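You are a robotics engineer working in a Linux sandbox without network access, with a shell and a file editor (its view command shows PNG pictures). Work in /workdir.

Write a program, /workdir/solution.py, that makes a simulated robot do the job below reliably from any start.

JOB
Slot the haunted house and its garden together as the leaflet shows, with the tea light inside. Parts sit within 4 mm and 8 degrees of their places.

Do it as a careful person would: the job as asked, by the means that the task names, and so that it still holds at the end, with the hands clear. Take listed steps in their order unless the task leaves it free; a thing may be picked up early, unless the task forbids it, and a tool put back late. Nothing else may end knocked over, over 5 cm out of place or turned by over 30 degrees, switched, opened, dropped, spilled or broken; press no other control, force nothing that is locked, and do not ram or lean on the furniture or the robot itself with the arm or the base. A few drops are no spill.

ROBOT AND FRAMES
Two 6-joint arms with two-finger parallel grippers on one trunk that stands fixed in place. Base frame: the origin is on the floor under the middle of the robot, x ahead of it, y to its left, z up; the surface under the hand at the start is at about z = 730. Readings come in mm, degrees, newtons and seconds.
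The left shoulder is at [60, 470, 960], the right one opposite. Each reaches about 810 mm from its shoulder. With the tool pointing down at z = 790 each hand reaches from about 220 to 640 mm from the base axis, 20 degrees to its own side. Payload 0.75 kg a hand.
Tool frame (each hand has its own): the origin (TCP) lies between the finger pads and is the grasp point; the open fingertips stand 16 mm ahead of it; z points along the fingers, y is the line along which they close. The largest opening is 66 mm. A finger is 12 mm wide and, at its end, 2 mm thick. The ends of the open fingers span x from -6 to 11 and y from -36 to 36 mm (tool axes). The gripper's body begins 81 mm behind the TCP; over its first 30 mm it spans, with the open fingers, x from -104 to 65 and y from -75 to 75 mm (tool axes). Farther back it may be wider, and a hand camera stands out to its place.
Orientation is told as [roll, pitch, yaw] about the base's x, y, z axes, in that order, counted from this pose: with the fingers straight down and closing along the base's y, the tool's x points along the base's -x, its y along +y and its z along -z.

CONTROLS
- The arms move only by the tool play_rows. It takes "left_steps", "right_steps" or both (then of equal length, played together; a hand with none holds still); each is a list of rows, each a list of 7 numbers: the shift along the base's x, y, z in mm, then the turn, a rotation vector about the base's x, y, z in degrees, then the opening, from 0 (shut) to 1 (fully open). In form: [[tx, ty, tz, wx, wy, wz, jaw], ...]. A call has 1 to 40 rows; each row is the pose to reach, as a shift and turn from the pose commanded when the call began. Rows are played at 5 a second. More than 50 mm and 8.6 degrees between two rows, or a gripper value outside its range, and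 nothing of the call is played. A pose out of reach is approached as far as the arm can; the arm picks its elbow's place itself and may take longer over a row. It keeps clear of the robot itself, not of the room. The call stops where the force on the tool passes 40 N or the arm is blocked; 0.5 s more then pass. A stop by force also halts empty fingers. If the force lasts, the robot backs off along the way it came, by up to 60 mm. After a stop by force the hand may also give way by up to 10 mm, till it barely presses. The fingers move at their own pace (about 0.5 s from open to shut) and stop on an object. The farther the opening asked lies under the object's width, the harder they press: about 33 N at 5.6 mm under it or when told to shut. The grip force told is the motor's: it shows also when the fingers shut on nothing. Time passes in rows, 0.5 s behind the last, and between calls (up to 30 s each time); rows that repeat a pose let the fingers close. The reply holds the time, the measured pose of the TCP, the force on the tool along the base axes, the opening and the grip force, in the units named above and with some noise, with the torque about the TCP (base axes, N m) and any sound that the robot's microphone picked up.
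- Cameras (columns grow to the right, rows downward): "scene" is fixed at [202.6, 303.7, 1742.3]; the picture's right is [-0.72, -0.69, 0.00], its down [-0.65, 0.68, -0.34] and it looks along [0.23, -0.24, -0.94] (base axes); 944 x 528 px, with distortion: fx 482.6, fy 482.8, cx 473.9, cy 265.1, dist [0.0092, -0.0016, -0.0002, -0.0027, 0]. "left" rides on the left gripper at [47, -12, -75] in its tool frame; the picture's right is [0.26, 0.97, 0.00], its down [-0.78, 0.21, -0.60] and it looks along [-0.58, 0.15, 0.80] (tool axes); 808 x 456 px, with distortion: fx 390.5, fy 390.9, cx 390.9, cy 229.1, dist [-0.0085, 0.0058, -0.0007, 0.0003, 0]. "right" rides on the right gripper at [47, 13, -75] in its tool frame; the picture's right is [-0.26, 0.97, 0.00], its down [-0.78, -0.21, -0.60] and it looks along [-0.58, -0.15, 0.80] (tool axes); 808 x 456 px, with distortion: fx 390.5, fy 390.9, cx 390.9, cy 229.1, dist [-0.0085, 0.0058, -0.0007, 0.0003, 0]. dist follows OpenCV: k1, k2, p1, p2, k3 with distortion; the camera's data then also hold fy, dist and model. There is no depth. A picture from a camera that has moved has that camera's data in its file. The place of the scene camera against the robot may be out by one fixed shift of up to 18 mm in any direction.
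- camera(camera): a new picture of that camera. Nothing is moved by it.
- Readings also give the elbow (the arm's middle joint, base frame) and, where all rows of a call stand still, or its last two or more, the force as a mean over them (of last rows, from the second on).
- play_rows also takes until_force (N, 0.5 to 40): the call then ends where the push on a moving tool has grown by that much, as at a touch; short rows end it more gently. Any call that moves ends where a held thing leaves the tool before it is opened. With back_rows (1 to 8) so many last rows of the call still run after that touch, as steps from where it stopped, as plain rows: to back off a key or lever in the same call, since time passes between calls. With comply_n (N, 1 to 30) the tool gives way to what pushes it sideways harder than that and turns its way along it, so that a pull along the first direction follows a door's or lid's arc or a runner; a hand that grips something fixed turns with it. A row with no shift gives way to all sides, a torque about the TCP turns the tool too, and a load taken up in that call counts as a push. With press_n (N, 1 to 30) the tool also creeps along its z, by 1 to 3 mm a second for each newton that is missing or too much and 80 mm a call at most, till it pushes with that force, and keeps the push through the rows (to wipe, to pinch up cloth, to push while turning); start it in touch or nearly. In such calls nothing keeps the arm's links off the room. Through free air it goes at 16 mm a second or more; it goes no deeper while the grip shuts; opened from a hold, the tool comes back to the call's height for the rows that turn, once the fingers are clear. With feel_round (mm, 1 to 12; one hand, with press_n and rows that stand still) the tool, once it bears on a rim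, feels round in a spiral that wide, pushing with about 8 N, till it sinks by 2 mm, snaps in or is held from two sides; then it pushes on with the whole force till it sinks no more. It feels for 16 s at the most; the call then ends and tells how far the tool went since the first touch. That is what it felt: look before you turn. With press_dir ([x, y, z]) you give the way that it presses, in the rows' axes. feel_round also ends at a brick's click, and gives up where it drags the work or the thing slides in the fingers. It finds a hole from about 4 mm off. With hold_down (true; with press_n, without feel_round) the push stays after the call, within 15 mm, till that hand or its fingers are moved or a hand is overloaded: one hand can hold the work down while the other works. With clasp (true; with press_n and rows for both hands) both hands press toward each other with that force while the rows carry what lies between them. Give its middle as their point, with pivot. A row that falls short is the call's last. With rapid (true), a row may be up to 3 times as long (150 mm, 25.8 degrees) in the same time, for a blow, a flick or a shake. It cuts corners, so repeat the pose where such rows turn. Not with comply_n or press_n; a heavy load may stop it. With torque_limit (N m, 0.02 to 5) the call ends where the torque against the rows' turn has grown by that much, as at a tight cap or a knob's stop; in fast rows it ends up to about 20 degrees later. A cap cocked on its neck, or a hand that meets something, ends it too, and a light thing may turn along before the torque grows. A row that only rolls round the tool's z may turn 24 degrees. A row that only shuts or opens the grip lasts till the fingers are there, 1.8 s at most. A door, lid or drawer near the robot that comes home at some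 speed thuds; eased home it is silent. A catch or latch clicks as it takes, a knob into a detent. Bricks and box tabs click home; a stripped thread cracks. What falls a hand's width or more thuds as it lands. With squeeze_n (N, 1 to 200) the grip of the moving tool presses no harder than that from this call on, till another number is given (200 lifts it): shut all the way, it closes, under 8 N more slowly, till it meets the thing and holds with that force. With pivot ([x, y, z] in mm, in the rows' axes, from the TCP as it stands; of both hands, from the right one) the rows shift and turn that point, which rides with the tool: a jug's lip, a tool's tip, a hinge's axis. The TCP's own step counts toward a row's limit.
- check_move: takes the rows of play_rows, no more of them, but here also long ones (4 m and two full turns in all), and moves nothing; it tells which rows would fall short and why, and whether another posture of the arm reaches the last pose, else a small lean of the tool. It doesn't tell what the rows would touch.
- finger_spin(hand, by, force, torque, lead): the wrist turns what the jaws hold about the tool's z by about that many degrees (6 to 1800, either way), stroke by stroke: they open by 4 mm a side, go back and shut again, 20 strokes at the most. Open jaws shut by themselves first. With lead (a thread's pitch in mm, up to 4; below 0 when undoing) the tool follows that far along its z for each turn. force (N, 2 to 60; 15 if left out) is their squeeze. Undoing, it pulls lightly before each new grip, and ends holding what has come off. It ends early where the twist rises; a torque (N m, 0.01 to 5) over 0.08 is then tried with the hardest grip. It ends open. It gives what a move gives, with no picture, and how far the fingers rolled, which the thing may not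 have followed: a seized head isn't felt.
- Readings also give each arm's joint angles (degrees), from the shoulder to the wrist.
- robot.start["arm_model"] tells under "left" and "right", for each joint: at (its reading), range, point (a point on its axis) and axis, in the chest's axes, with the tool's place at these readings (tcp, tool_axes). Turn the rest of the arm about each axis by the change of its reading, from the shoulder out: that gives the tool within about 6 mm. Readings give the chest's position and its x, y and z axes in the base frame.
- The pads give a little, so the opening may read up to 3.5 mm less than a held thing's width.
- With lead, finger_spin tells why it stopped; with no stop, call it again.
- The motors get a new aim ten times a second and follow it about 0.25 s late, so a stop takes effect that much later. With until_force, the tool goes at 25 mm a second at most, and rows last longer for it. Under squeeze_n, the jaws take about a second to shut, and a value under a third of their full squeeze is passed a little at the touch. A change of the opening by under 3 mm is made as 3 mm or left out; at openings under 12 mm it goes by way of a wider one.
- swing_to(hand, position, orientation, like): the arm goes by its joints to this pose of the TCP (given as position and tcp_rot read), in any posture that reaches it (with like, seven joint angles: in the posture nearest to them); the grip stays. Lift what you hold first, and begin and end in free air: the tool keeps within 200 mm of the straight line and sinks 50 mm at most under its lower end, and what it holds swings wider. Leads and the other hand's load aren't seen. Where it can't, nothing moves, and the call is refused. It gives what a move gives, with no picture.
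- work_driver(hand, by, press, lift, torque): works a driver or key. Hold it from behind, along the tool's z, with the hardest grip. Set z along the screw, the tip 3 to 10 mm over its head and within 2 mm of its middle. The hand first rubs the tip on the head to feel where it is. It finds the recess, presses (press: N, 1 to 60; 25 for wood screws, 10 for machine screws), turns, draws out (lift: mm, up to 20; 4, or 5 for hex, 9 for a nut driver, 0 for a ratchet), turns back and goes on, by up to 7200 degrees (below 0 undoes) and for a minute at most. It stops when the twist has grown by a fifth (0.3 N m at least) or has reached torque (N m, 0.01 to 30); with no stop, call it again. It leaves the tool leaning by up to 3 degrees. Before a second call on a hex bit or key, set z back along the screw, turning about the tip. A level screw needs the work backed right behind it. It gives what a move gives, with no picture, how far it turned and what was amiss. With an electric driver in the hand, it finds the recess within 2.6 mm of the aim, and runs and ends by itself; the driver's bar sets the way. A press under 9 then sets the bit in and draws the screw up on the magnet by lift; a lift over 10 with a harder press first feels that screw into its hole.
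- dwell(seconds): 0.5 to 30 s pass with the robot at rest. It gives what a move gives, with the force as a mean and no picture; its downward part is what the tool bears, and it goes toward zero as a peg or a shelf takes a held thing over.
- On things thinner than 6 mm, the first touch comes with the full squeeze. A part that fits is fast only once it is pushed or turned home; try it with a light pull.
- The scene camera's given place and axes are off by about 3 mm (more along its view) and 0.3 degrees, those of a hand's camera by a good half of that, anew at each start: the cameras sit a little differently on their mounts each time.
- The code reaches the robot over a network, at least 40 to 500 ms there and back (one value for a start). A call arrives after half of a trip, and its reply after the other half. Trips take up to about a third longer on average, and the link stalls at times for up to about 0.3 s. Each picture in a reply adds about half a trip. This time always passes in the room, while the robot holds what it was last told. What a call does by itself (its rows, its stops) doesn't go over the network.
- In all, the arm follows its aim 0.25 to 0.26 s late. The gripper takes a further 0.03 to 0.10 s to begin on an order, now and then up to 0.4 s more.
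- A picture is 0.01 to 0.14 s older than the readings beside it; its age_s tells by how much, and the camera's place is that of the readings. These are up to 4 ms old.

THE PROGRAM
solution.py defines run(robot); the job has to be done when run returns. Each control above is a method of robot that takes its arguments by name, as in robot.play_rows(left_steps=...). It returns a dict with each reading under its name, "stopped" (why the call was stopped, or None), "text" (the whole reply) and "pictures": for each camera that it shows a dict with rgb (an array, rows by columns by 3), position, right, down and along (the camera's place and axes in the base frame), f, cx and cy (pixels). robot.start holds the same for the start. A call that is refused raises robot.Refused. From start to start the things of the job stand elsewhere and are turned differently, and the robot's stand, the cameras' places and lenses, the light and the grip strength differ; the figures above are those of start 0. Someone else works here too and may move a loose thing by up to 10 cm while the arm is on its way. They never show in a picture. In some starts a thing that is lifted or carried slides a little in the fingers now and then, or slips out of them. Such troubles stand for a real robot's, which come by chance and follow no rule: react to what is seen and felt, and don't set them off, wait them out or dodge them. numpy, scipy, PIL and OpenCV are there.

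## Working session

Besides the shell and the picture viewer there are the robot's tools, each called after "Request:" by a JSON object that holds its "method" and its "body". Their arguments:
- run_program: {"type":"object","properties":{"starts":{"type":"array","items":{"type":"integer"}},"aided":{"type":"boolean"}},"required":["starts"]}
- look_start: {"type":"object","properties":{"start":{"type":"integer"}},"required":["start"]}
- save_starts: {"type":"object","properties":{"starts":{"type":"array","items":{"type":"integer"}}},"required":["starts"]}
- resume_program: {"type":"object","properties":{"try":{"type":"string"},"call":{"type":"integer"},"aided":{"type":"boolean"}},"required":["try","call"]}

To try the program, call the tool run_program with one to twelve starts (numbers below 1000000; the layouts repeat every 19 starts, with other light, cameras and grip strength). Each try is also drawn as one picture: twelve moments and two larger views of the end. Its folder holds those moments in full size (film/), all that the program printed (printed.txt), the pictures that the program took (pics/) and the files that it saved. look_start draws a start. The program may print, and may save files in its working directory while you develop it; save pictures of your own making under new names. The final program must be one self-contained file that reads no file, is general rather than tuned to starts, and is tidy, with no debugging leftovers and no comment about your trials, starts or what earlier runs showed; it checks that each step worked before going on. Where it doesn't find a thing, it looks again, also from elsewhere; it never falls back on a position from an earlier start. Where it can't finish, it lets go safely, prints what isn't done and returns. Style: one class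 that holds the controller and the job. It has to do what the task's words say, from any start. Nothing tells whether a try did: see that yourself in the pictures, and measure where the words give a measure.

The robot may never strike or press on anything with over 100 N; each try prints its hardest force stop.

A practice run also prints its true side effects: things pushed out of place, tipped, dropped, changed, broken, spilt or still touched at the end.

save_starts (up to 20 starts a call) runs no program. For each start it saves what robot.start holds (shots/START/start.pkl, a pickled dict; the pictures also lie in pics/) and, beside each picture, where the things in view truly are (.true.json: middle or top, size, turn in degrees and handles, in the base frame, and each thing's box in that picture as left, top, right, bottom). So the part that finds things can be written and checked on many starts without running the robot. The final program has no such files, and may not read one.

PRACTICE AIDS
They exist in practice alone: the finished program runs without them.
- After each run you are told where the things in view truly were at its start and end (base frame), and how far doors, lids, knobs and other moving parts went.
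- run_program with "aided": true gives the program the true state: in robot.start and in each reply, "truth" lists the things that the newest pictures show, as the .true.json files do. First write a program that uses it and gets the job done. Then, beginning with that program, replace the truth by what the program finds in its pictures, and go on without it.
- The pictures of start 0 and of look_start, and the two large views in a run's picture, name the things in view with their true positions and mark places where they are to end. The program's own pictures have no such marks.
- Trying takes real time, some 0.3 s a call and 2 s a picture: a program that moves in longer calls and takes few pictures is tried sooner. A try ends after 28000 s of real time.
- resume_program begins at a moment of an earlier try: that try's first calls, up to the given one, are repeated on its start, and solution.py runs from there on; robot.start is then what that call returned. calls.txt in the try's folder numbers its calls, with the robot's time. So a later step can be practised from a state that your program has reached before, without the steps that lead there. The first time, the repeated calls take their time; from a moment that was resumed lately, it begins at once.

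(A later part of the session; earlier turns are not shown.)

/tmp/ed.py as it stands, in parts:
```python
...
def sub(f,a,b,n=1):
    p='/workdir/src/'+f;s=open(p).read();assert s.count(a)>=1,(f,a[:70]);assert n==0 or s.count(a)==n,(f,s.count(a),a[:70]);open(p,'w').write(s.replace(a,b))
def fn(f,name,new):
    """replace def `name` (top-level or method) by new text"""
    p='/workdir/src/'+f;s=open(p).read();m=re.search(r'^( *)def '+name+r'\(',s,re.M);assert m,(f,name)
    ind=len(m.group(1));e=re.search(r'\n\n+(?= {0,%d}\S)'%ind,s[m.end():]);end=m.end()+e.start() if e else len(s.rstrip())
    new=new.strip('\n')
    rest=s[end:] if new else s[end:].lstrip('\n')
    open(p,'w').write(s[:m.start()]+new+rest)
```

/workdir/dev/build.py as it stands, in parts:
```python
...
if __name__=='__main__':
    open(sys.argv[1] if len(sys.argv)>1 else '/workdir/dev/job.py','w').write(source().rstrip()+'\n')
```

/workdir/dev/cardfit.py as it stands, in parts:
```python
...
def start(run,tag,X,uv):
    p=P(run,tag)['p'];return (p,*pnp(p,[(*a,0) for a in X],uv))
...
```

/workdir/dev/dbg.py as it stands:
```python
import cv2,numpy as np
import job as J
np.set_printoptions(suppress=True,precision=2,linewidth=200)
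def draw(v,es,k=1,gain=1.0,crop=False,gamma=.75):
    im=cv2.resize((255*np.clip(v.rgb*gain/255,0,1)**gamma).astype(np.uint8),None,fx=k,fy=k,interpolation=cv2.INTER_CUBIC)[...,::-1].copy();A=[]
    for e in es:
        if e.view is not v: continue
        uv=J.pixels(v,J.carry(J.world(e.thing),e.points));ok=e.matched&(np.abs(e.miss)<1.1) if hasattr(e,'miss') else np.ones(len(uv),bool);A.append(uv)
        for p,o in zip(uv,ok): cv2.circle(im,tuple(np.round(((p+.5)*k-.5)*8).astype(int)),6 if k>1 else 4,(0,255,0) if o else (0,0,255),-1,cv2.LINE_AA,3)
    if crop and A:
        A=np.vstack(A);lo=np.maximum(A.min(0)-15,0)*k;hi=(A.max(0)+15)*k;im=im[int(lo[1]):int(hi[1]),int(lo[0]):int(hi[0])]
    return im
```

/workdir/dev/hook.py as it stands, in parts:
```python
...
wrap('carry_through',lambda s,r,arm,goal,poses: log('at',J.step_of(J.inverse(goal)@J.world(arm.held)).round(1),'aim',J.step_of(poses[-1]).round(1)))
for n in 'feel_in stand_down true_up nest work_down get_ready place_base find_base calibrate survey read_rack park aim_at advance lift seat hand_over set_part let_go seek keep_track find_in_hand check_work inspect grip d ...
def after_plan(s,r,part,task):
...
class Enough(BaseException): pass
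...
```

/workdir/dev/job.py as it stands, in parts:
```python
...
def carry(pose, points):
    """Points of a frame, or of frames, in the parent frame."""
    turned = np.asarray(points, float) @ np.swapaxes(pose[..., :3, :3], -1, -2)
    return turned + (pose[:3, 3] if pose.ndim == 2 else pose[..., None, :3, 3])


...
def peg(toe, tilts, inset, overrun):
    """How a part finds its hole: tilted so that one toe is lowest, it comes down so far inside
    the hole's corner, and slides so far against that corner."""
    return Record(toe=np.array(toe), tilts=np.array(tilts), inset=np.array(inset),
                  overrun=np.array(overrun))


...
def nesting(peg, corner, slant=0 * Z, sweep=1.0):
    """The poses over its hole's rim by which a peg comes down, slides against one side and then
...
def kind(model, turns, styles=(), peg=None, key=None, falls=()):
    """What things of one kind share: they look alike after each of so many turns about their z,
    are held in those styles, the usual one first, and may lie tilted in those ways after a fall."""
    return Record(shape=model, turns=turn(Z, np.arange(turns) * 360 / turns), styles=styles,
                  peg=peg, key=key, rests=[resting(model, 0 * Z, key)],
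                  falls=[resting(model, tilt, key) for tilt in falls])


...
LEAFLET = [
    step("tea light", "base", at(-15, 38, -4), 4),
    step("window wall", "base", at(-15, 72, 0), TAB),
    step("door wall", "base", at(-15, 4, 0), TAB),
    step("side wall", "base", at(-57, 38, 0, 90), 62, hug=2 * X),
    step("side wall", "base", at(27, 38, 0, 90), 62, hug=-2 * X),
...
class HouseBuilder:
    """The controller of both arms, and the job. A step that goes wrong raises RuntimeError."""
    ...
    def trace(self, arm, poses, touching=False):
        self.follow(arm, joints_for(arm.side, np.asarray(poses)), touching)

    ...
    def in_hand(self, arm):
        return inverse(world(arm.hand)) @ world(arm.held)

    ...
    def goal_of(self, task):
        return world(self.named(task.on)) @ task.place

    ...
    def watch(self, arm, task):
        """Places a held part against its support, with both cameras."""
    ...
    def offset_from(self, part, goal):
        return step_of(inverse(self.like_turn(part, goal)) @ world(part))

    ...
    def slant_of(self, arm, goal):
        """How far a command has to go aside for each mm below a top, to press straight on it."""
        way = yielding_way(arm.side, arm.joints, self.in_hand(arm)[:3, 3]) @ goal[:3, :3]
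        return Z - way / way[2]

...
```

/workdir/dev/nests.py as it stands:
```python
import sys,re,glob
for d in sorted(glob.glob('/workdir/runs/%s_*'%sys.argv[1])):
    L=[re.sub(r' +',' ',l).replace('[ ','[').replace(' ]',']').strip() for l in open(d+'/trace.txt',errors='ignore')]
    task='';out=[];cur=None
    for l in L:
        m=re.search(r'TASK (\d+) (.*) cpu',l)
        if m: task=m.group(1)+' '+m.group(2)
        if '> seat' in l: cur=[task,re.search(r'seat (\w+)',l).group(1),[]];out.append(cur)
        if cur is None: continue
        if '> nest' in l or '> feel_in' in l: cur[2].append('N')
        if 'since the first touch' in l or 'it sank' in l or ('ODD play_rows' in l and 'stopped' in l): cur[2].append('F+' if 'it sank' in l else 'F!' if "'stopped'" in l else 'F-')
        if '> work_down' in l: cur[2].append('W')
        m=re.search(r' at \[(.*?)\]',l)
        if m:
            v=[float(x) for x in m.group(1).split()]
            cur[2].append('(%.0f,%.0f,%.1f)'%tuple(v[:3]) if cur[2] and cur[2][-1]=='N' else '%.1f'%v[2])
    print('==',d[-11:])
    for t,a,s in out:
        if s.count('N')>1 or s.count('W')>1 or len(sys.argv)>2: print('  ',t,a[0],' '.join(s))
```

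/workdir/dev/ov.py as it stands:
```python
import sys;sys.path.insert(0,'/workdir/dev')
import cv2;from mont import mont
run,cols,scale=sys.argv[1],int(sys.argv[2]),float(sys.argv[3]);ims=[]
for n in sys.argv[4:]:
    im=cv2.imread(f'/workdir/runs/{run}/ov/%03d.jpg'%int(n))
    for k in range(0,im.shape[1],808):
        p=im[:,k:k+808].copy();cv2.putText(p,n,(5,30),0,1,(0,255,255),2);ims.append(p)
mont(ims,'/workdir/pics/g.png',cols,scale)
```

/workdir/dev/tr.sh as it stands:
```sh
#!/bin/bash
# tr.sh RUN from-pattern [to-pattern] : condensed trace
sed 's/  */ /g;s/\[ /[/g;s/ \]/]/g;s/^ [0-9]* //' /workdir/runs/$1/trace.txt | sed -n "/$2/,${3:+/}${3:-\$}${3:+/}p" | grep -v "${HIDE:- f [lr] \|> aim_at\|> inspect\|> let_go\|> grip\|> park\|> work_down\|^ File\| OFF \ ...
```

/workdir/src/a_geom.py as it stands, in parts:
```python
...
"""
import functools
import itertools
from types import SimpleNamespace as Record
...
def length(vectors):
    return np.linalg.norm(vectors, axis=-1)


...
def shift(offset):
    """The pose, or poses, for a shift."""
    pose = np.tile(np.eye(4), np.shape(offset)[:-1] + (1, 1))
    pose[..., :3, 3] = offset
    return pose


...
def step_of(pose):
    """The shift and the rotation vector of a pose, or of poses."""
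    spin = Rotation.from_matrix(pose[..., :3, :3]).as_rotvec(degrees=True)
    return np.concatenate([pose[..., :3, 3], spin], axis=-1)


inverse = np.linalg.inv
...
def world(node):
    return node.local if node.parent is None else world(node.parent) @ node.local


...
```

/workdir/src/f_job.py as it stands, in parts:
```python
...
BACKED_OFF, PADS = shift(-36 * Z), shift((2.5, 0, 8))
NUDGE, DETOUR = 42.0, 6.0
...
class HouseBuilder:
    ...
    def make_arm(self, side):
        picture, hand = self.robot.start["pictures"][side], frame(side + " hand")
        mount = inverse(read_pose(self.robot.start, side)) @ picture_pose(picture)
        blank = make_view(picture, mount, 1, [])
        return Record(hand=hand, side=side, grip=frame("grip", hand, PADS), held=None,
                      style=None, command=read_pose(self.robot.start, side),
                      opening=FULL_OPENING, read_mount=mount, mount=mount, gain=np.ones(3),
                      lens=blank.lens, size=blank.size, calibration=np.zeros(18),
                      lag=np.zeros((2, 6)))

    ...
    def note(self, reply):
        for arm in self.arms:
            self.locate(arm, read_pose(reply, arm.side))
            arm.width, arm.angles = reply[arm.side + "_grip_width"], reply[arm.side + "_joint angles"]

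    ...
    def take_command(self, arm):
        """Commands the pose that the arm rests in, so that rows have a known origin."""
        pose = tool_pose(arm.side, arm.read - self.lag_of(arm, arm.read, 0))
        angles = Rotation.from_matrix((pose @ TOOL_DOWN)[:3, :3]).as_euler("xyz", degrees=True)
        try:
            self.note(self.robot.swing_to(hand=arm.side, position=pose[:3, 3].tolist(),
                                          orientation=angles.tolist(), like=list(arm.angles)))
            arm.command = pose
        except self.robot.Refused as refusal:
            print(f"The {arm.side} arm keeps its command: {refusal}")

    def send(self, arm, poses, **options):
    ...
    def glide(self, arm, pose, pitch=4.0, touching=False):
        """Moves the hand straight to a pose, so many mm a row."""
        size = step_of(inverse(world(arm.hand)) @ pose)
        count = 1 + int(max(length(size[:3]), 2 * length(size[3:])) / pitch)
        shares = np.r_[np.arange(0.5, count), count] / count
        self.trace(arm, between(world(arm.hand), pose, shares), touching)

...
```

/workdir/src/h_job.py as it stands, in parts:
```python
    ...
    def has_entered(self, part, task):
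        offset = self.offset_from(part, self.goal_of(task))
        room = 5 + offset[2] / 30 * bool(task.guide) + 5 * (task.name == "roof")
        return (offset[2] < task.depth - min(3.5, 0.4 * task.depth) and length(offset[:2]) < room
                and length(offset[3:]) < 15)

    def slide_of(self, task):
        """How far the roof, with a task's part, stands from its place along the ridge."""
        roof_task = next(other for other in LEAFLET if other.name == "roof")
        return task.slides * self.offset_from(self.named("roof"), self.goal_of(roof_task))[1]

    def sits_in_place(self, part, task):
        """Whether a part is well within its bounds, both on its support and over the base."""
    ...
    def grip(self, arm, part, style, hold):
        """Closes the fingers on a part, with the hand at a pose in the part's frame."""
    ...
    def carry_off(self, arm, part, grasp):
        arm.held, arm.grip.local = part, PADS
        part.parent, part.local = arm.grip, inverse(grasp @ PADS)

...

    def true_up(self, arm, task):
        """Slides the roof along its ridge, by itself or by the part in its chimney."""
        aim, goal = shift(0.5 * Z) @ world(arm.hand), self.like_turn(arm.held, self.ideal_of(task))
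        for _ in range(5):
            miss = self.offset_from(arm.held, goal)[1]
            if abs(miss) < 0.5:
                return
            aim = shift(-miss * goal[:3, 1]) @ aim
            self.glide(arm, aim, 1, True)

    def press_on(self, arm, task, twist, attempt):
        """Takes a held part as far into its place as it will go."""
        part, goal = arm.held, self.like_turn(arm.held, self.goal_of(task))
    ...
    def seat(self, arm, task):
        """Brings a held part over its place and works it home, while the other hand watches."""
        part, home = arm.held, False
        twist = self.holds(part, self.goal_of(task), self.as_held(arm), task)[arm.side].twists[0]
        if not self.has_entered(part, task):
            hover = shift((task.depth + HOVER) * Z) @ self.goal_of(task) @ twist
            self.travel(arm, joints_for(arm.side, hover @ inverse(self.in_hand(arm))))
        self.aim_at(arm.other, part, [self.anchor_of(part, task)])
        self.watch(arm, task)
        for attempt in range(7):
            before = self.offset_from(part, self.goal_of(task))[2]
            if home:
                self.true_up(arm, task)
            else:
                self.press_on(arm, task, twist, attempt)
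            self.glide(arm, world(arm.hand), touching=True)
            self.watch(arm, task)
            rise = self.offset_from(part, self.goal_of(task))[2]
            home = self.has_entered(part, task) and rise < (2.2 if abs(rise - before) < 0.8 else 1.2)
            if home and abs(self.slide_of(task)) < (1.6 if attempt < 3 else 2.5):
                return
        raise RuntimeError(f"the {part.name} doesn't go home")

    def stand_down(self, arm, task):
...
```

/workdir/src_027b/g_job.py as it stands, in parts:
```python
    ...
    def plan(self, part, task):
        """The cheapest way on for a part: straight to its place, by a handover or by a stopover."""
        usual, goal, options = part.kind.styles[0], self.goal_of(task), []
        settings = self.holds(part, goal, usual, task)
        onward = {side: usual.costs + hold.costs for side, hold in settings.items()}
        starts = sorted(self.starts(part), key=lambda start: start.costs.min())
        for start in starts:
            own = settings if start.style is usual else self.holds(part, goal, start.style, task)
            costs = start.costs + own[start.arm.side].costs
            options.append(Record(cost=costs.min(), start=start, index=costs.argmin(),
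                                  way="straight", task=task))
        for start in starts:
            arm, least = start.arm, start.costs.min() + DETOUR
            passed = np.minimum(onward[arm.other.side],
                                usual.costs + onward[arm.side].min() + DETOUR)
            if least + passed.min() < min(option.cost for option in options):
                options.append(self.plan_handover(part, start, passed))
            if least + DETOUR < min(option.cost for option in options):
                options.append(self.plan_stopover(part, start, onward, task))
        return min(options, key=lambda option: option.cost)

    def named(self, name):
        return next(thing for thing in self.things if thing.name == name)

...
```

```bash
cd /workdir; cat > /tmp/e28b.py <<'E'
import sys;sys.path.insert(0,'/workdir/dev')
from ed import *
H='h_job.py'
fn(H,'slide_of','''
    def slide_of(self, task):
        """How far the roof stands from its place along the ridge, where that matters to a task."""
        place = next(other.place for other in LEAFLET if other.name == "roof")
        return task.slides * (inverse(world(self.base)) @ world(self.named("roof")) - place)[1, 3]
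''')
fn(H,'true_up','''
    def true_up(self, arm, task):
        """Slides the roof along its ridge, by itself or by the part in its chimney."""
        aim, ridge = shift(0.5 * Z) @ world(arm.hand), world(self.base)[:3, 1]
        end = world(arm.held)[:3, 3] @ ridge - self.slide_of(task)
        for _ in range(5):
            miss = world(arm.held)[:3, 3] @ ridge - end
            if abs(miss) < 0.5:
                return
            aim = shift(-miss * ridge) @ aim
            self.glide(arm, aim, 1, True)
''')
sub('f_job.py','''        try:
            self.note(self.robot.swing_to(''','''        with contextlib.suppress(self.robot.Refused):
            self.note(self.robot.swing_to(''')
sub('f_job.py','''        except self.robot.Refused as refusal:
            print(f"The {arm.side} arm keeps its command: {refusal}")
''','')
sub('a_geom.py','import functools\n','import contextlib\nimport functools\n')
sub('f_job.py','''                      style=None, command''','''                      style=None, setbacks=0, command''')
sub(H,'''                return
        raise RuntimeError(f"the {part.name} doesn't go home")''','''                return
            if length(step_of(arm.grip.local)[3:]) > 20 and not self.has_entered(part, task):
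                break
        arm.setbacks += 1
        raise RuntimeError(f"the {part.name} doesn't go home")''')
sub(H,'''        arm.held, arm.grip.local = part, PADS
''','''        arm.held, arm.grip.local, arm.setbacks = part, PADS, 0
''')
sub('g_job.py','''            costs = start.costs + own[start.arm.side].costs
''','''            costs = start.costs + own[start.arm.side].costs
            costs += 3 * DETOUR * start.arm.setbacks * (start.arm.held is part)
''')
E
python3 /tmp/e28b.py && python3 dev/build.py && sed -i 's/feel_in stand_down/wiggle seat_x stand_down/' dev/hook.py && sed -i "s/if '> work_down' in l: cur\[2\].append('W')/if '> work_down' in l: cur[2].append('W')\n        if '> wiggle' in l: cur[2].append('G')\n        if '> true_up' in l: cur[2].append('T')/" dev/nests.py; cat dev/conf.json; cd dev; python3 -c "import hook"
```

```text
{"keep":false,"maxfail":4}
```

Request:
{"method": "run_program", "body": {"starts": [95]}}

```text
start 95: the program ran to its end; ended at 1663 s after 683 calls; force stops 0; side effects: house stone2 is still touched; picture: runs/028_start95/film.png
truly, at the start (base frame, mm): garden base middle [457.0, 50.0, 745.0], turned 12.0 degrees; door wall middle [615.0, 280.0, 804.0], turned -90.0 degrees; window wall middle [615.0, 407.0, 804.0], turned -90.0 degrees; side wall middle [550.0, 280.0, 772.0], turned -90.0 degrees; side wall middle [550.0, 407.0, 772.0], turned -90.0 degrees; black tree middle [615.0, -190.0, 797.0], turned -90.0 degrees; brown tree middle [616.0, -305.0, 792.0], turned -90.0 degrees; card ghost middle [550.0, -190.0, 775.0], turned -90.0 degrees; card pumpkin middle [490.0, -315.0, 767.0], turned -90.0 degrees; gravestone middle [490.0, -170.0, 768.0], turned -90.0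 degrees; gravestone middle [490.0, -240.0, 768.0], turned -90.0 degrees; fence middle [490.0, 280.0, 763.0], turned -90.0 degrees; fence middle [490.0, 407.0, 763.0], turned -90.0 degrees; card bat middle [550.0, -290.0, 763.0], turned -90.0 degrees; tea light middle [367.0, -142.0, 756.0], turned 148.0 degrees; roof middle [387.0, 355.0, 781.0], turned 22.0 degrees
truly, at the end (base frame, mm): garden base middle [416.0, 38.0, 745.0], turned 2.0 degrees; door wall middle [400.0, 42.0, 804.0], turned 2.0 degrees; window wall middle [398.0, 110.0, 804.0], turned 3.0 degrees; side wall middle [441.0, 78.0, 782.0], turned -87.0 degrees; side wall middle [357.0, 74.0, 782.0], turned -88.0 degrees; black tree middle [512.0, 95.0, 797.0], turned -178.0 degrees; brown tree middle [512.0, 95.0, 802.0], turned -87.0 degrees; card ghost middle [552.0, -192.0, 775.0], turned -90.0 degrees; card pumpkin middle [492.0, -317.0, 767.0], turned -90.0 degrees; gravestone middle [492.0, -172.0, 768.0], turned -90.0 degrees; gravestone middle [327.0, -51.0, 788.0], turned -179.0 degrees; fence middle [490.0, 280.0, 763.0], turned -90.0 degrees; fence middle [490.0, 407.0, 763.0], turned -90.0 degrees; card bat middle [399.0, 76.0, 903.0], turned -177.0 degrees; roof middle [399.0, 77.0, 849.0], turned 2.0 degrees; tower middle [298.0, 83.0, 798.0], turned -87.0 degrees
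At the black tree: the black tree doesn't go home.
At the gravestone: the gravestone doesn't go home.
At the gravestone: the left camera gets no view.
At the gravestone: the left camera gets no view.
At the gravestone: the left camera gets no view.
FAIL too many mishaps
11 set 1663.3 cpu 130
```

```bash
cd /workdir; python3 dev/nests.py 028 all; W=170 dev/tr.sh 028_start95 "TASK 9" "TASK 10" | head -70
```

```text
== 028_start95
   0 tea light r N (-0,1,-2.6) W 1.1
   1 window wall l N (-0,0,0.1) N (3,3,-0.1) N (-2,2,-4.6) W 0.9
   1 window wall l W -0.2
   2 door wall l N (2,-0,0.7) N (-3,-2,0.3) N (1,-1,-4.0) W 0.6
   2 door wall l W 1.1
   2 door wall l W 0.4
   3 side wall l 65.8 W 54.8 42.5 30.6 19.7 8.0 0.3
   4 side wall l 64.2 W 52.1 41.5 30.5 20.1 10.6 0.2 0.3
   5 roof l 12.8 W 2.4 0.2
   6 bat r N (2,0,-6.7) W 0.3
   6 bat l W 0.8 T G 0.2 W 0.2 T
   7 tower r N (3,-1,-6.6) W -0.3
   8 cap r N (-1,0,-6.7) W -0.0
   9 black tree r N (-1,3,0.0) N (3,0,-3.1) W -1.4
   9 black tree l N (1,-2,0.6) N (-2,-3,0.3) N (1,-2,0.6) N (-3,-4,0.1) N (0,-2,1.0) N (-3,-4,0.3) N (1,-2,0.9)
   9 black tree l N (2,-3,-1.5) W 1.1
   10 brown tree l 103.9 W 92.4 80.2 68.4 56.4 44.2 32.3 20.6 10.0 -0.3 -0.3
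   11 gravestone r N (2,-2,0.2) N (3,-2,0.3) N (3,-3,0.6) N (4,-3,0.6) N (3,-3,0.7) N (4,-3,0.7) N (4,-4,0.8)
   11 gravestone r 
   11 gravestone r 
   11 gravestone r 
c440 TASK 9 black tree cpu 93
c440 > set_part black tree
c440 > keep_track black tree
c443 M156 ok [148] 467/0.88 | black tree 237/0.85 [0.1 -0.1 0.2 0.4 0. 0.3] | rack 98/1.00 [0.4 0.1 0.1 -0.1 0.1 -0.1]
c443 > advance black tree black tree
c443 PLAN black tree right stopover 18.5 tcp [16. 0. 67.] dir [-0.42 0. -0.91]
c446 M157 ok [149] 399/0.85 | black tree 134/0.83 [-0.3 1.3 -0.2 0.6 -0.2 -0.4] | rack 92/1.00 [-0.1 -0.9 -0.6 0.3 0.5 0.2]
c448 > lift right rack
c450 M158 ok [150] 236/0.92 | rack 96/1.00 [1.4 -0.2 0.5 -0.2 -0.1 -0.2]
c450 > seat right fence
c456 M159 ok [151, 152] 1299/0.86 | black tree 63/0.74 197/0.93 [0.2 0.8 -0.2 0.1 -0.2 0.] | base 158/0.90 511/0.99 [-1. 1.8 -2. 0.3 0.1 -0.2]
c456 > nest right fence
c457 at [-0.7 3.1 0. -0.5 0.3 0.2] aim [2.2 3.7 -6. 0. 0. 0.]
c460 M160 ok [153, 154] 1282/0.90 | black tree 68/0.86 189/0.94 [-0. 0.3 -0.1 0.2 -0. -0.2] | base 115/0.84 493/0.99 [-0. -0.1 0.1 -0.1 0. -0.]
c460 > nest right fence
c461 at [3.3 0.4 -3.1 -0.7 -0.2 0.2] aim [2.2 3.9 -6. 0. 0. 0.]
c462 at [0.2 0. -1.4 -0.3 0. 0.1] aim [1.1 2. -3. 0. 0. 0.]
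c465 M161 ok [155, 156] 1128/0.85 | black tree 63/0.85 169/0.93 [0.1 -0.3 0.1 -0.2 -0.1 0.2] | base 115/0.94 482/0.98 [0.3 0.8 0.1 -0. 0. -0.1]
c469 M162 ok [157] 990/0.97 | black tree 239/0.94 [-1. 1.3 1.3 3.1 -0.4 -0.3] | base 482/0.98 [1.2 -0.7 0.3 -0.5 0.2 0.1]
c469 > keep_track black tree
c473 M163 ok [158] 1075/0.91 | black tree 252/0.91 [1.1 -2. -0.9 -1.4 0.3 0.2] | base 535/0.96 [-1.1 0.6 -0.1 0.4 -0.2 -0.1]
c473 > advance black tree black tree
c473 PLAN black tree left straight 2.8 tcp [13. 0. 92.] dir [-0.09 0. -1.]
c479 M164 ok [159] 340/0.90 | black tree 96/0.76 [-1.8 2.3 1.4 0.8 -0.4 -0.1] | base 172/0.97 [1.8 -1.7 0.4 -0.3 0.3 0.]
c481 > lift left base
c483 M165 ok [160] 207/0.92 | base 159/0.94 [0.2 -0.1 -0.5 0.1 0.1 0.]
c483 > seat left black tree
c487 M166 ok [161, 162] 1065/0.86 | black tree 109/0.92 190/0.75 [-1.2 1.5 0.4 0.3 0.2 -0.3] | base 281/0.95 262/0.94 [-1.2 2. -0.4 0.1 -0.1 -0.]
c487 > nest left black tree
c488 at [1. -1.8 0.6 0.6 0.7 0.4] aim [2.4 -2. -6. 0. 0. 0.]
c491 M167 ok [163, 164] 1006/0.85 | black tree 109/0.91 173/0.73 [4.1 -1.9 -0.1 -1.2 -2.9 0.2] | base 248/0.94 256/0.91 [0.3 -0. 0.5 0. 0. -0.]
c491 > nest left black tree
c492 at [-1.9 -3.4 0.3 0.7 0.6 0.3] aim [2.5 -2.1 -6. 0. 0. 0.]
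c495 M168 ok [165, 166] 964/0.85 | black tree 96/0.91 162/0.71 [-0.1 2. -0. 1.3 0.2 -0.5] | base 243/0.94 244/0.95 [-0.1 -0.1 0.1 -0. -0. 0.]
c495 > nest left black tree
c496 at [1.1 -2.2 0.6 0.4 0.4 0.3] aim [2.6 -2.1 -6. 0. 0. 0.]
c499 M169 ok [167, 168] 1007/0.86 | black tree 85/0.88 196/0.77 [4.5 -0.7 -0.4 -0.4 -3.1 0.1] | base 246/0.94 257/0.93 [-0. -0. -0. 0. 0. -0.]
c499 > nest left black tree
c500 at [-3.1 -3.7 0.1 0.6 0.6 0.2] aim [2.5 -2.1 -6. 0. 0. 0.]
c503 M170 ok [169, 170] 962/0.85 | black tree 87/0.93 167/0.72 [-0.1 0.6 0.1 0.4 0.1 -0.2] | base 239/0.94 247/0.91 [0.1 0.2 -0.2 0. 0. -0.]
c503 > nest left black tree
c504 at [0.2 -2. 1. 0.3 0.7 0.1] aim [2.6 -2.1 -6. 0. 0. 0.]
c507 M171 ok [171, 172] 974/0.85 | black tree 72/0.89 195/0.76 [4.3 -0.7 -0.5 -0.5 -2.9 0.3] | base 243/0.94 241/0.91 [0.1 -0.1 -0.1 -0. -0. -0.1]
c507 > nest left black tree
c508 at [-2.6 -3.8 0.3 0.6 0.6 0.3] aim [2.6 -2.1 -6. 0. 0. 0.]
c511 M172 ok [173, 174] 940/0.85 | black tree 71/0.88 175/0.71 [0.3 0.6 0.1 0.4 -0.1 -0.1] | base 230/0.97 244/0.91 [0. 0. 0.3 0. 0. 0.]
c511 > nest left black tree
c512 at [0.6 -2.3 0.9 0.5 0.6 0.1] aim [2.6 -2.1 -6. 0. 0. 0.]
c515 M173 ok [175, 176] 949/0.83 | black tree 75/0.85 170/0.67 [4.8 -2.1 -0.4 -1.4 -3.3 0.7] | base 235/0.97 251/0.91 [0. -0.1 0. 0. -0. -0.]
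c515 ! seat the black tree doesn't go home
c515 > recover black tree
c519 > find_in_hand left
c521 M174 ok [177] 187/0.88 | black tree 187/0.88 [1. 0.6 0.4 1. 0.4 -0.8]
c521 > keep_track base
c523 M175 ok [178] 1510/0.87 | base 780/0.87 [-0.9 -0.6 -0.2 0. -0.3 0.1]
c523 > advance black tree black tree
c523 PLAN black tree left handover 14.5 tcp [14. -0. 90.] dir [-0.28 0. -0.96]
c523 > hand_over left
c526 > find_in_hand left
c528 M176 ok [179] 236/0.85 | black tree 236/0.85 [-1.3 1.4 -2.1 1.1 -0.5 0.8]
c531 M177 ok [180] 77/0.73 | black tree 77/0.73 [-0.9 -0.5 0.1 0.1 -0.2 -0.]
c536 > advance black tree black tree
c536 PLAN black tree right handover 8.8 tcp [-6. 0. 46.] dir [0.91 0. 0.42]
c536 > hand_over right
c537 > find_in_hand right
c541 M178 ok [181] 202/0.85 | black tree 202/0.85 [1.2 -1. 0.7 -0.8 -0. 0.]
c545 M179 ok [182] 56/0.71 | black tree 56/0.71 [-1.4 0.9 0.7 0.4 -0.2 -0.3]
c550 > advance black tree black tree
c550 PLAN black tree left straight 0.9 tcp [13. -0. 92.] dir [-0.09 0. -1.]
c550 > seat left black tree
```

```bash
cd /workdir; HIDE="> inspect\|> let_go\| OFF " W=190 dev/tr.sh 028_start95 "TASK 11" | head -120
```

```text
c611 TASK 11 gravestone cpu 113
c611 > set_part gravestone
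c611 > keep_track gravestone
c611 > aim_at right gravestone
c612 f r 18 miss [-0.8 1.7 0.4] [0.19 -0.35 0.64 0.4 -0.67 -0.48] q [8 42 84 47 65 131] F [-0.1, 0.1, 1.2] w 66.0
c613 M191 ok [198] 233/0.74 | gravestone 72/0.74 [0.3 1.1 -0.3 1.7 0.1 0.3] | rack 49/1.00 [-0.1 1.1 0.3 0.1 -0. 0.]
c613 > advance gravestone gravestone
c613 PLAN gravestone right straight 7.9 tcp [-1. 0. 35.] dir [0.34 0. -0.94]
c613 > grip right gravestone 
c617 f r 46 miss [0.3 -0.9 1.4] [-0.13 -0.24 0.14 0.08 -0.04 0.14] q [19 32 92 24 51 -86] F [1.3, -0.4, 1.5] w 19.0
c618 M192 ok [199] 114/0.78 | gravestone 50/0.60 [-0.3 0.4 1.2 0.4 -0.1 -0.9] | rack 61/1.00 [0.1 -1. 0.8 0.1 0.1 -0.3]
c619 f r 11 miss [-1.6 -0.1 -1.7] [0.07 0.11 0.16 -0.05 -0. 0.04] q [21 37 92 25 47 -86] F [-3.6, -2.1, 1.6] w 19.0
c620 > lift right rack
c621 f r 30 miss [-1.6 0.5 0.4] [0.03 -0.14 0.21 0.27 0.13 -0.36] q [21 33 91 24 50 -84] F [0.4, 0.9, -3.3] w 1.8
c622 M193 ok [200] 61/1.00 | rack 53/1.00 [-0.4 -0.2 -0.1 0.1 -0.1 0.1]
c622 > seat right gravestone
c623 f r 30 miss [0.7 -0.5 -1.7] [-0.1 0.04 0.25 0.02 -0.4 -0.27] q [54 58 46 -16 62 56] F [-4.5, -5.2, 0.6] w 1.8
c623 > aim_at left gravestone
c625 f l 20 miss [-1.7 0.9 -2.3] [-0.04 0.05 0.46 -0. -0.02 -0.07] q [18 45 76 58 83 -32] F [-2.1, 1.2, 1.6] w 66.0
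c627 M194 ok [201, 202] 1068/0.83 | gravestone 26/0.47 73/0.83 [1.5 0.5 0.8 -0.2 -0.5 -0.2] | base 134/0.94 149/0.93 [1.1 0.5 -0.5 -0.2 -0.1 -0.]
c627 grip right [-1.51 0.64 -0.3 0.26 -0.46 0.08]
c627 > nest right gravestone
c628 f r 39 miss [3.4 -0.1 6.2] [-0.28 -0.34 -0.49 0.13 0.32 -0.35] q [53 59 47 -16 60 57] F [-4.6, -6.9, 5.8] w 1.8
c628 at [1.6 -2. 0.2 0.3 -0.3 -0.1] aim [-2. -2.2 -6. 0. 0. 0.]
c629 f r 2 miss [-0.1 -0.1 0.1] [0. -0.05 0.08 -0.01 -0.03 0.01] q [53 59 47 -16 60 57] F [-1.7, -2.3, -0.7] w 1.8
c631 M195 ok [203, 204] 925/0.80 | gravestone 24/0.51 66/0.81 [-0.3 0. 0.2 -0.1 0.3 -0.1] | base 99/0.88 132/0.92 [-0.2 -0.2 0. 0.1 0. 0.]
c631 grip right [-1.39 0.7 -0.55 0.35 -0.21 0.11]
c631 > nest right gravestone
c632 f r 39 miss [4.9 0.1 6.3] [-0.39 -0.15 -0.87 0.18 0.36 -0.59] q [53 58 48 -16 59 57] F [-1.3, -2.2, 5.2] w 1.8
c632 at [3.1 -2. 0.3 0.4 -0.3 0.] aim [-2.1 -2.3 -6. 0. 0. 0.]
c633 f r 2 miss [-0.2 0.8 0.5] [0.05 0.07 -0.25 0.06 0.14 -0.41] q [53 59 48 -16 59 56] F [0.9, 0.1, 0.3] w 1.8
c635 M196 ok [205, 206] 949/0.82 | gravestone 24/0.51 64/0.79 [0. -0. 0. -0.1 -0.3 0.] | base 104/0.90 132/0.94 [-0. -0.1 0.1 -0. -0. 0.]
c635 grip right [-1.28 0.73 -0.59 0.49 -0.54 0.04]
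c635 > nest right gravestone
c636 f r 39 miss [5. -0.9 6.5] [-0.46 -0.57 -0.03 0.13 -0.25 -0.27] q [53 58 48 -15 59 57] F [-3.1, -7.1, 5.1] w 1.8
c636 at [3.2 -2.8 0.6 0.6 -0.5 -0.2] aim [-2.1 -2.3 -6. 0. 0. 0.]
c637 f r 2 miss [0.1 1. 1.8] [0.07 0.02 -0.37 -0.02 0.27 -0.12] q [53 58 48 -15 59 57] F [-1.5, -2.0, -0.8] w 1.8
c639 M197 ok [207, 208] 987/0.82 | gravestone 30/0.53 70/0.80 [-0. 0.1 0.1 0.3 0.4 0.1] | base 115/0.92 134/0.90 [0.1 0.2 0. -0. 0. -0.]
c639 grip right [-1.46 0.7 -0.62 0.21 -0.1 0.02]
c639 > nest right gravestone
c640 f r 39 miss [5.6 -0.7 6.5] [-0.5 -0.29 -0.63 0.25 0.18 -0.51] q [53 58 48 -16 59 57] F [-3.6, -7.4, 6.5] w 1.8
c640 at [3.6 -2.7 0.6 0.5 -0.3 -0.1] aim [-2.1 -2.3 -6. 0. 0. 0.]
c641 f r 2 miss [-0.1 -0.1 0.1] [0.02 0.03 -0.08 -0.06 0.14 0.04] q [53 58 48 -16 59 57] F [0.4, -0.7, -1.0] w 1.8
c643 M198 ok [209, 210] 936/0.80 | gravestone 22/0.44 64/0.79 [-0.1 0. -0. -0.1 -0.2 -0.] | base 108/0.89 136/0.93 [0. 0.1 -0. 0.1 0. 0.]
c643 grip right [-1.25 0.76 -0.64 0.29 -0.26 0.02]
c643 > nest right gravestone
c644 f r 39 miss [4.8 -1. 6.6] [-0.42 -0.47 -0.26 0.06 0.07 -0.38] q [53 58 48 -16 59 57] F [-3.3, -6.0, 5.5] w 1.8
c644 at [2.9 -3.1 0.7 0.4 -0.4 -0.1] aim [-2.1 -2.3 -6. 0. 0. 0.]
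c645 f r 2 miss [-0.4 -0.2 0.6] [0.03 0.01 -0.16 0.03 0.35 -0.12] q [53 58 48 -16 59 57] F [-1.9, -3.2, -0.9] w 1.8
c647 M199 ok [211, 212] 958/0.81 | gravestone 20/0.34 72/0.82 [0. -0.1 0. -0. -0.1 -0.1] | base 113/0.95 135/0.92 [-0. -0.2 0.2 0. 0.1 -0.]
c647 grip right [-1.25 0.72 -0.69 0.37 -0.35 0.11]
c647 > nest right gravestone
c648 f r 39 miss [5.4 -0.8 6.6] [-0.44 -0.53 -0.1 -0.05 -0.26 -0.08] q [53 58 48 -16 59 57] F [-2.9, -6.1, 5.8] w 1.8
c648 at [3.6 -2.8 0.7 0.6 -0.6 -0.3] aim [-2.1 -2.3 -6. 0. 0. 0.]
c649 f r 2 miss [-0.2 -0.4 0.1] [0.05 0.07 -0.16 -0.15 0.33 0.01] q [53 58 48 -16 59 57] F [-1.7, -2.4, -1.8] w 1.8
c651 M200 ok [213, 214] 971/0.82 | gravestone 19/0.40 64/0.79 [0. -0. -0.1 0.1 0.1 -0.1] | base 116/0.94 135/0.92 [-0. 0.1 -0.2 -0. -0.1 -0.]
c651 grip right [-1.25 0.68 -0.58 0.35 -0.3 0.22]
c651 > nest right gravestone
c652 f r 39 miss [6.1 -1.7 6.7] [-0.51 -0.58 0. -0.16 -0.3 -0.33] q [53 58 48 -16 59 57] F [-2.7, -6.5, 4.8] w 1.8
c652 at [4.3 -3.8 0.8 0.5 -0.7 -0.1] aim [-2.1 -2.3 -6. 0. 0. 0.]
c653 f r 2 miss [-0.8 0.2 0.4] [0.06 0.12 -0.38 0.11 0.54 -0.08] q [53 58 48 -16 59 57] F [1.3, 3.7, -0.8] w 1.8
c655 M201 ok [215, 216] 971/0.82 | gravestone 19/0.40 66/0.81 [-0.1 0. -0. 0. 0.1 0.] | base 118/0.94 136/0.89 [0.1 -0. 0.2 0. 0. 0.]
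c655 grip right [-1.22 0.67 -0.58 0.31 -0.21 0.23]
c655 ! seat the gravestone doesn't go home
c655 > recover gravestone
c656 f l 2 miss [0.7 0.3 -0.7] [-0.06 0.16 -0.16 -0.01 0.03 0.06] q [18 45 76 59 82 -32] F [1.5, -0.5, -0.4] w 66.0
c657 f l 4 miss [0.3 -0.2 0.5] [0.01 0.04 -0.21 -0.06 0.12 0.24] q [18 45 75 58 83 -31] F [-0.4, -0.1, -1.9] w 66.0
c658 f r 14 miss [-0.3 0.8 1.3] [0.02 -0.19 0.14 0.14 -0.21 -0.15] q [53 55 46 -15 64 55] F [0.5, 1.8, -2.4] w 1.8
c659 > find_in_hand right
c659 > aim_at left gravestone
c660 f l 8 miss [-0.6 0.8 -1.1] [-0.03 -0.11 0.27 -0.29 -0.11 -0.28] q [17 52 67 70 92 -19] F [-7.5, 1.8, 1.1] w 66.0
c661 M202 ok [217] 73/0.82 | gravestone 73/0.82 [-0.4 -1.1 -1.3 0.1 0.1 0.6]
c661 > keep_track base
c661 > aim_at left base
c662 f l 9 miss [2. -0.4 1.4] [0.03 -0.04 -0.44 -0.05 -0.11 0.19] q [8 35 90 62 92 -1] F [5.4, -1.0, -1.4] w 66.0
c663 M203 ok [218] 1486/0.91 | base 475/0.91 [-1.3 0.4 0.1 -0.3 -0.2 0.1]
c663 > advance gravestone gravestone
c663 PLAN gravestone right stopover 20.2 tcp [-2. 0. 36.] dir [0.34 0. -0.94]
c663 > seat right fence
c664 f r 18 miss [-1.5 -0.5 0.2] [0.16 -0.09 0.11 0.01 0.23 0.17] q [66 35 90 -24 48 78] F [1.0, -0.1, 2.1] w 1.8
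c664 > aim_at left gravestone
c664 ! aim_at the left camera gets no view
c664 > recover gravestone
c665 f l 2 miss [-0. 0. 0.2] [-0. -0.02 -0.01 0. 0.01 0.02] q [8 35 91 62 92 -1] F [-1.5, 0.0, -0.6] w 66.0
c666 f l 4 miss [0.4 -0.3 0.5] [0.02 -0.1 0.01 0.05 -0.13 -0.06] q [8 34 90 62 92 -1] F [0.7, -0.5, -1.8] w 66.0
c667 f r 10 miss [-0.2 0.2 1.7] [-0.03 -0.32 0.19 0.16 -0.19 -0.26] q [66 32 89 -23 52 76] F [0.1, -0.1, -3.7] w 1.8
c668 > find_in_hand right
c668 > aim_at left gravestone
c669 f l 34 miss [-0.6 1.3 0.1] [0.14 -0.2 0.14 1.01 0.25 -0.84] q [78 4 133 -81 15 104] F [0.2, -0.3, 1.5] w 66.0
c670 M204 ok [219] 69/0.83 | gravestone 69/0.83 [1.1 -1. 3. -0.5 0.1 -0.8]
c670 > keep_track base
c670 > aim_at left base
c671 f l 13 miss [0.1 1.4 -2.] [-0.04 0.16 0.09 0.27 0.12 0.25] q [88 9 119 -51 41 137] F [-0.1, 3.7, 0.0] w 66.0
c672 M205 ok [220] 1094/0.89 | base 653/0.95 [-0. -2.4 1.2 0.2 0.3 -0.]
c672 > advance gravestone gravestone
c672 PLAN gravestone right stopover 20.0 tcp [-3. 1. 33.] dir [0.34 0.01 -0.94]
c672 > seat right fence
c672 > park left
c673 f l 22 miss [0.3 0.5 -0.8] [-0.09 -0.05 0.2 -0.01 -0.26 0.01] q [26 -11 106 0 85 26] F [-0.2, 0.2, 1.5] w 66.0
c674 f r 5 miss [-0.5 0.1 0.2] [-0.05 -0.03 -0.07 0.43 0.1 -0.28] q [65 35 91 -24 47 77] F [0.4, 0.7, 2.4] w 1.8
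c674 > aim_at left gravestone
c674 ! aim_at the left camera gets no view
c674 > recover gravestone
c675 f l 2 miss [0.1 0.3 -0.4] [-0.06 -0. 0.08 -0. -0.08 0.04] q [26 -11 106 0 85 26] F [-1.0, -0.2, -0.6] w 66.0
c676 f l 3 miss [-0.2 0.3 1.] [0.02 -0.18 -0. -0.08 0. 0.02] q [26 -11 105 0 86 26] F [0.4, -1.4, 0.1] w 66.0
c677 f r 10 miss [-0.6 -0.3 1.] [-0.01 -0.31 0.33 0.1 -0.25 -0.24] q [65 32 91 -22 50 75] F [0.5, 1.0, -2.5] w 1.8
c678 > find_in_hand right
c678 > aim_at left gravestone
c679 f l 25 miss [0.2 -0.3 -0.2] [0.16 0.25 -0.29 0.3 0.54 -0.15] q [80 4 130 -69 32 41] F [-0.7, -1.4, 1.9] w 66.0
c680 M206 ok [221] 67/0.76 | gravestone 67/0.76 [-2.1 2.6 1.4 -0.4 -0.5 2.4]
c680 > keep_track base
c680 > aim_at left base
c681 f l 18 miss [2.2 0.6 0.9] [-0.26 0.05 -0.26 -0.09 0.42 -0.13] q [79 -5 117 -19 48 80] F [0.0, -1.2, -3.4] w 66.0
c682 M207 ok [222] 1296/0.86 | base 714/0.95 [0.8 0.9 -0.2 -0.1 -0. -0.1]
c682 > advance gravestone gravestone
c682 PLAN gravestone right stopover 20.1 tcp [-1. -2. 31.] dir [0.33 0.01 -0.94]
c682 > seat right fence
c683 f r 5 miss [0.4 -0.7 0.4] [-0.06 -0.17 0.26 -0.15 -0.2 -0.03] q [65 35 91 -24 47 79] F [-1.0, -3.3, 1.5] w 1.8
c683 > aim_at left gravestone
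c683 ! aim_at the left camera gets no view
```

```bash
cd /workdir; python3 dev/nests.py 024 all | grep -v "side wall\|roof\|brown" | awk '{n=gsub(/ N /," N "); name=$2" "$3; if($1=="==") next; sub(/ [lr]$/,"",name); if(n>0){c[name]++; t[name]+=n; if(n==1) f[name]++}} END{for(k in c) print k, c[k], "first", f[k], "nests", t[k]}'; cat dev/exp2.py | head -60; ls runs/028_start95/snap
```

```text
pumpkin 10 first 8 nests 13
bat 15 first 6 nests 46
fence 17 first 13 nests 25
ghost 8 first 6 nests 10
cap 9 first 8 nests 10
window wall 14 first 3 nests 40
tea light 12 first 12 nests 12
gravestone 17 first 14 nests 20
tower 10 first 9 nests 11
door wall 15 first 8 nests 27
black tree 10 first 7 nests 13
"""Nest variants, tried over and over."""
import hook,job as J,numpy as np,itertools
from job import *
log=hook.log
def contact_loads(side,joints,place):
    frames=joint_frames(side,joints);loads=np.zeros(np.shape(joints));centre=frames[5][...,:3,:]@(*place,1)
    for j,axis in enumerate(joint_axes(side)):
        lever,hinge=centre-frames[j][...,:3,3],frames[j][...,:3,:3]@axis
        loads[...,j]=0.001*(lever[...,0]*hinge[...,1]-lever[...,1]*hinge[...,0])
    return loads
def push_through(s,arm,goal,poses,pushes):
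    path=joints_for(arm.side,goal@poses@inverse(s.in_hand(arm)))
    if np.isnan(path).any(): raise RuntimeError('reach')
    path,ways=np.vstack([arm.joints,path]),[np.zeros(6)]
    for change in np.diff(path,axis=0): ways.append(np.clip(ways[-1]+change/0.04,-1,1))
    ways[0]=0.8*ways[min(2,len(ways)-1)]
    read=path-joint_errors(arm.side,arm.calibration,path);read=path-joint_errors(arm.side,arm.calibration,read)
    place=(shift(WRIST_TO_TOOL*Z)@s.in_hand(arm))[:3,3]
    extra=np.r_[pushes[0],pushes][:,None]*contact_loads(arm.side,path,place)*(SAG+arm.calibration[6:12])
    s.send(arm,tool_pose(arm.side,read-s.lag_of(arm,read,np.array(ways))-extra))
    return (inverse(goal)@world(arm.held))[2,3]
def staged(peg,corner,stages,marks,tilts):
    steps=np.array([np.interp(np.arange(marks[-1]+1),marks,v) for v in zip(*stages)]).T
    t=steps[:,3:4]*np.array(tilts)*corner
    return shift(steps[:,:3])@about(peg.toe*(*corner,1),turn(X,-t[:,1])@turn(Y,t[:,0])),steps[:,4]
def forced(F,inset,overrun,tilts=None,dither=0):
    def run(s,arm,goal,entry,corner):
        peg=arm.held.kind.peg;i,o=-np.array(inset)*corner,np.array(overrun)*corner
        st=[(0,0,entry+HOVER,0,0),(*i,entry+3,1,0),(*i,entry-.5,1,F),(*o,entry-1,1,F),(*o/2,entry-2,.4,F),(0,0,entry-3,0,F)]
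        poses,p=staged(peg,corner,st,(0,6,11,23,30,34),tilts or peg.tilts)
        k=np.arange(35);poses=shift((dither*np.sin((k-11)*np.pi/3)*((k>11)&(k<30)))[:,None]*X)@poses
        now=inverse(goal)@world(arm.held)
        return push_through(s,arm,goal,np.vstack([between(now,poses[0],(0,.5)),poses]),np.r_[0,0,p])
    return run
def present(s,arm,goal,entry,corner):
    poses=nesting(arm.held.kind.peg,corner,entry);now=inverse(goal)@world(arm.held)
    return s.carry_through(arm,goal,np.vstack([between(now,poses[0],(0,0.5)),poses]))
def looped(s,arm,goal,entry,corner):
    peg=arm.held.kind.peg;i,o=-np.array((0,2.2))*corner,np.array((0,4.5))*corner
    st=[(0,0,entry+HOVER,0,0),(*i,entry+3,1,0),(*i,entry-3.5,1,0),(*o,entry-3.7,1,0),(*o/2,entry-5,.4,0),(0,0,entry-6,0,0)]
    poses,_=staged(peg,corner,st,(0,6,11,23,30,34),peg.tilts);now=inverse(goal)@world(arm.held)
    s.carry_through(arm,goal,np.vstack([between(now,poses[0],(0,.5)),poses[:12]]))
    miss=(inverse(goal)@world(arm.held)-poses[11])[:3,3]*(1,1,0)
    back=shift(-miss)@np.vstack([poses[(8,8,9,10),:],poses[11:]])
    return s.carry_through(arm,goal,back)
def felt(tilt,foot=1,press=6,wide=4):
    def run(s,arm,goal,entry,corner):
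        peg=arm.held.kind.peg
        st=[(0,0,entry+HOVER,0,0),(0,0,entry+3,1,0),(0,0,entry+.5,1,0)]
        poses,_=staged(peg,corner,st,(0,5,9),(peg.tilts[0]*foot,tilt));now=inverse(goal)@world(arm.held)
        poses=shift(-corner[1]*Y*(tilt>0)*1.0)@poses
        s.carry_through(arm,goal,np.vstack([between(now,poses[0],(0,.5)),poses]))
        r=s.robot.play_rows(**{arm.side+'_steps':[[0,0,0,0,0,0,0]]*3},press_n=press,press_dir=[0,0,-1],feel_round=wide)
        s.note(r);s.take_command(arm);now=inverse(goal)@world(arm.held);log('felt',step_of(now).round(1),r['stopped'],[v for k,v in r.items() if 'since' in k])
        return s.carry_through(arm,goal,between(now,shift((*now[:2,3],min(now[2,3]-1,entry-3))),np.linspace(0,1,7)))
    return run
def centred(s,arm,goal,entry,corner):
    peg=arm.held.kind.peg;i,o=-np.array((0,1.3))*corner,np.array((0,3))*corner
    st=[(0,0,entry+HOVER,0,0),(*i,entry+4,1,0),(*i,entry-2.5,1,0),(*o,entry-2.7,1,0),(*o/2,entry-5,.4,0),(0,0,entry-6,0,0)]
    poses,_=staged(peg,corner,st,(0,6,13,21,28,32),(peg.tilts[0],18));now=inverse(goal)@world(arm.held)
cal_c39.pkl
end_c683.pkl
r09_c515.pkl
r11_c655.pkl
r11_c664.pkl
r11_c674.pkl
r11_c683.pkl
seek_c72.pkl
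t00_c68.pkl
t01_c116.pkl
t02_c167.pkl
t03_c242.pkl
t04_c270.pkl
t05_c299.pkl
t06_c324.pkl
t07_c390.pkl
t08_c415.pkl
t09_c440.pkl
t10_c566.pkl
t11_c611.pkl
```

```bash
cd /workdir; python3 dev/ov.py 028_start95 1 1 197 200
```

```text
(no output)
```

View /workdir/pics/g.png

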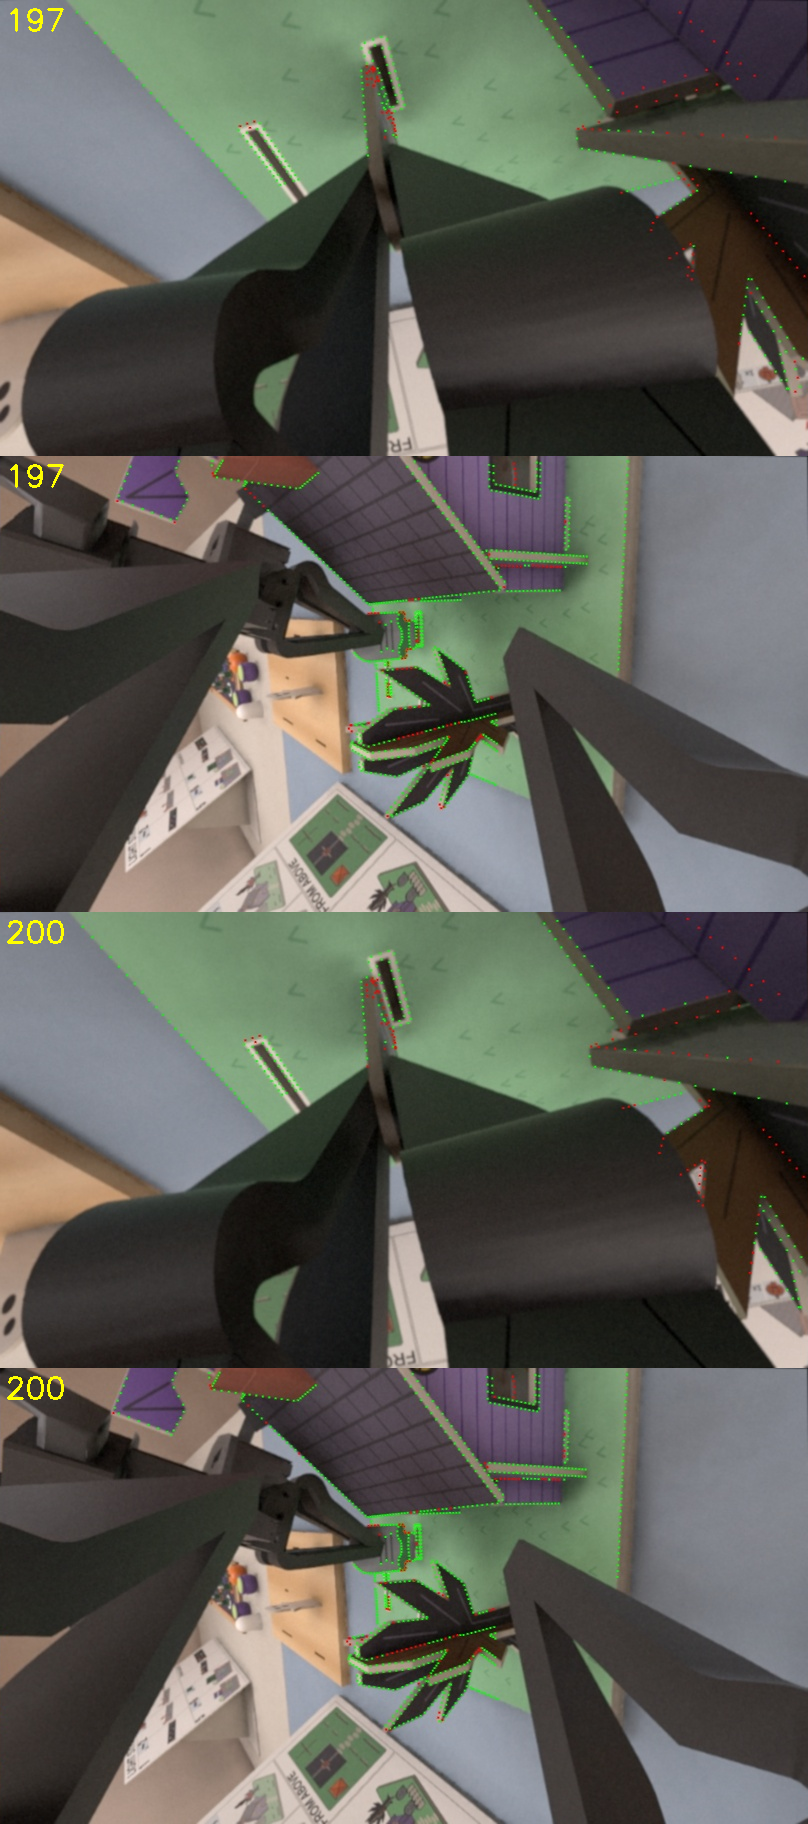

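```bash
cd /workdir; cat > dev/exp3.py <<'E'
"""Nest, logged in short pieces."""
import hook,job as J,numpy as np,itertools
from job import *
log=hook.log
def pieces(s,arm,rim,poses,marks):
    a=0
    for b in marks:
        s.trace(arm,rim@poses[a:b+1]@inverse(s.in_hand(arm)),True)
        toe=arm.held.kind.peg.toe*(*s.corner,1)
        now=inverse(rim)@world(arm.held);F=np.array(hook.STATE['last'][arm.side+'_force'])@rim[:3,:3]
        log('P',b,'toe',(carry(now,toe)-toe).round(1),'aim',(carry(poses[b],toe)-toe).round(1),'rot',step_of(now)[3:].round(1),'F',F.round(1))
        a=b+1
def install(number):
    def press_on(s,arm,task,twist,attempt):
        if task.number!=number: return old(s,arm,task,twist,attempt)
        for corner,slanted in (((1,-1),1),((1,-1),0),((1,1),1),((-1,-1),1)):
            goal=s.goal_of(task)@twist;rim=goal@shift(task.depth*Z);s.corner=corner
            poses=nesting(arm.held.kind.peg,corner,s.slant_of(arm,goal)*slanted)
            log('TRY',corner,slanted,s.slant_of(arm,goal).round(2))
            s.glide(arm,rim@poses[0]@inverse(s.in_hand(arm)),2,True)
            pieces(s,arm,rim,poses,(5,10,12,14,16,18,20,24,28,33,36))
            s.glide(arm,world(arm.hand),touching=True);s.watch(arm,task);log('END',s.offset_from(arm.held,goal).round(1))
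        raise hook.Enough('done')
    old=J.HouseBuilder.press_on;J.HouseBuilder.press_on=press_on
E
echo '{"keep":false,"maxfail":4,"resume":"028_start95/snap/t11_c611.pkl","exp":["exp3",11]}' > dev/conf.json
```

```text
(no output)
```

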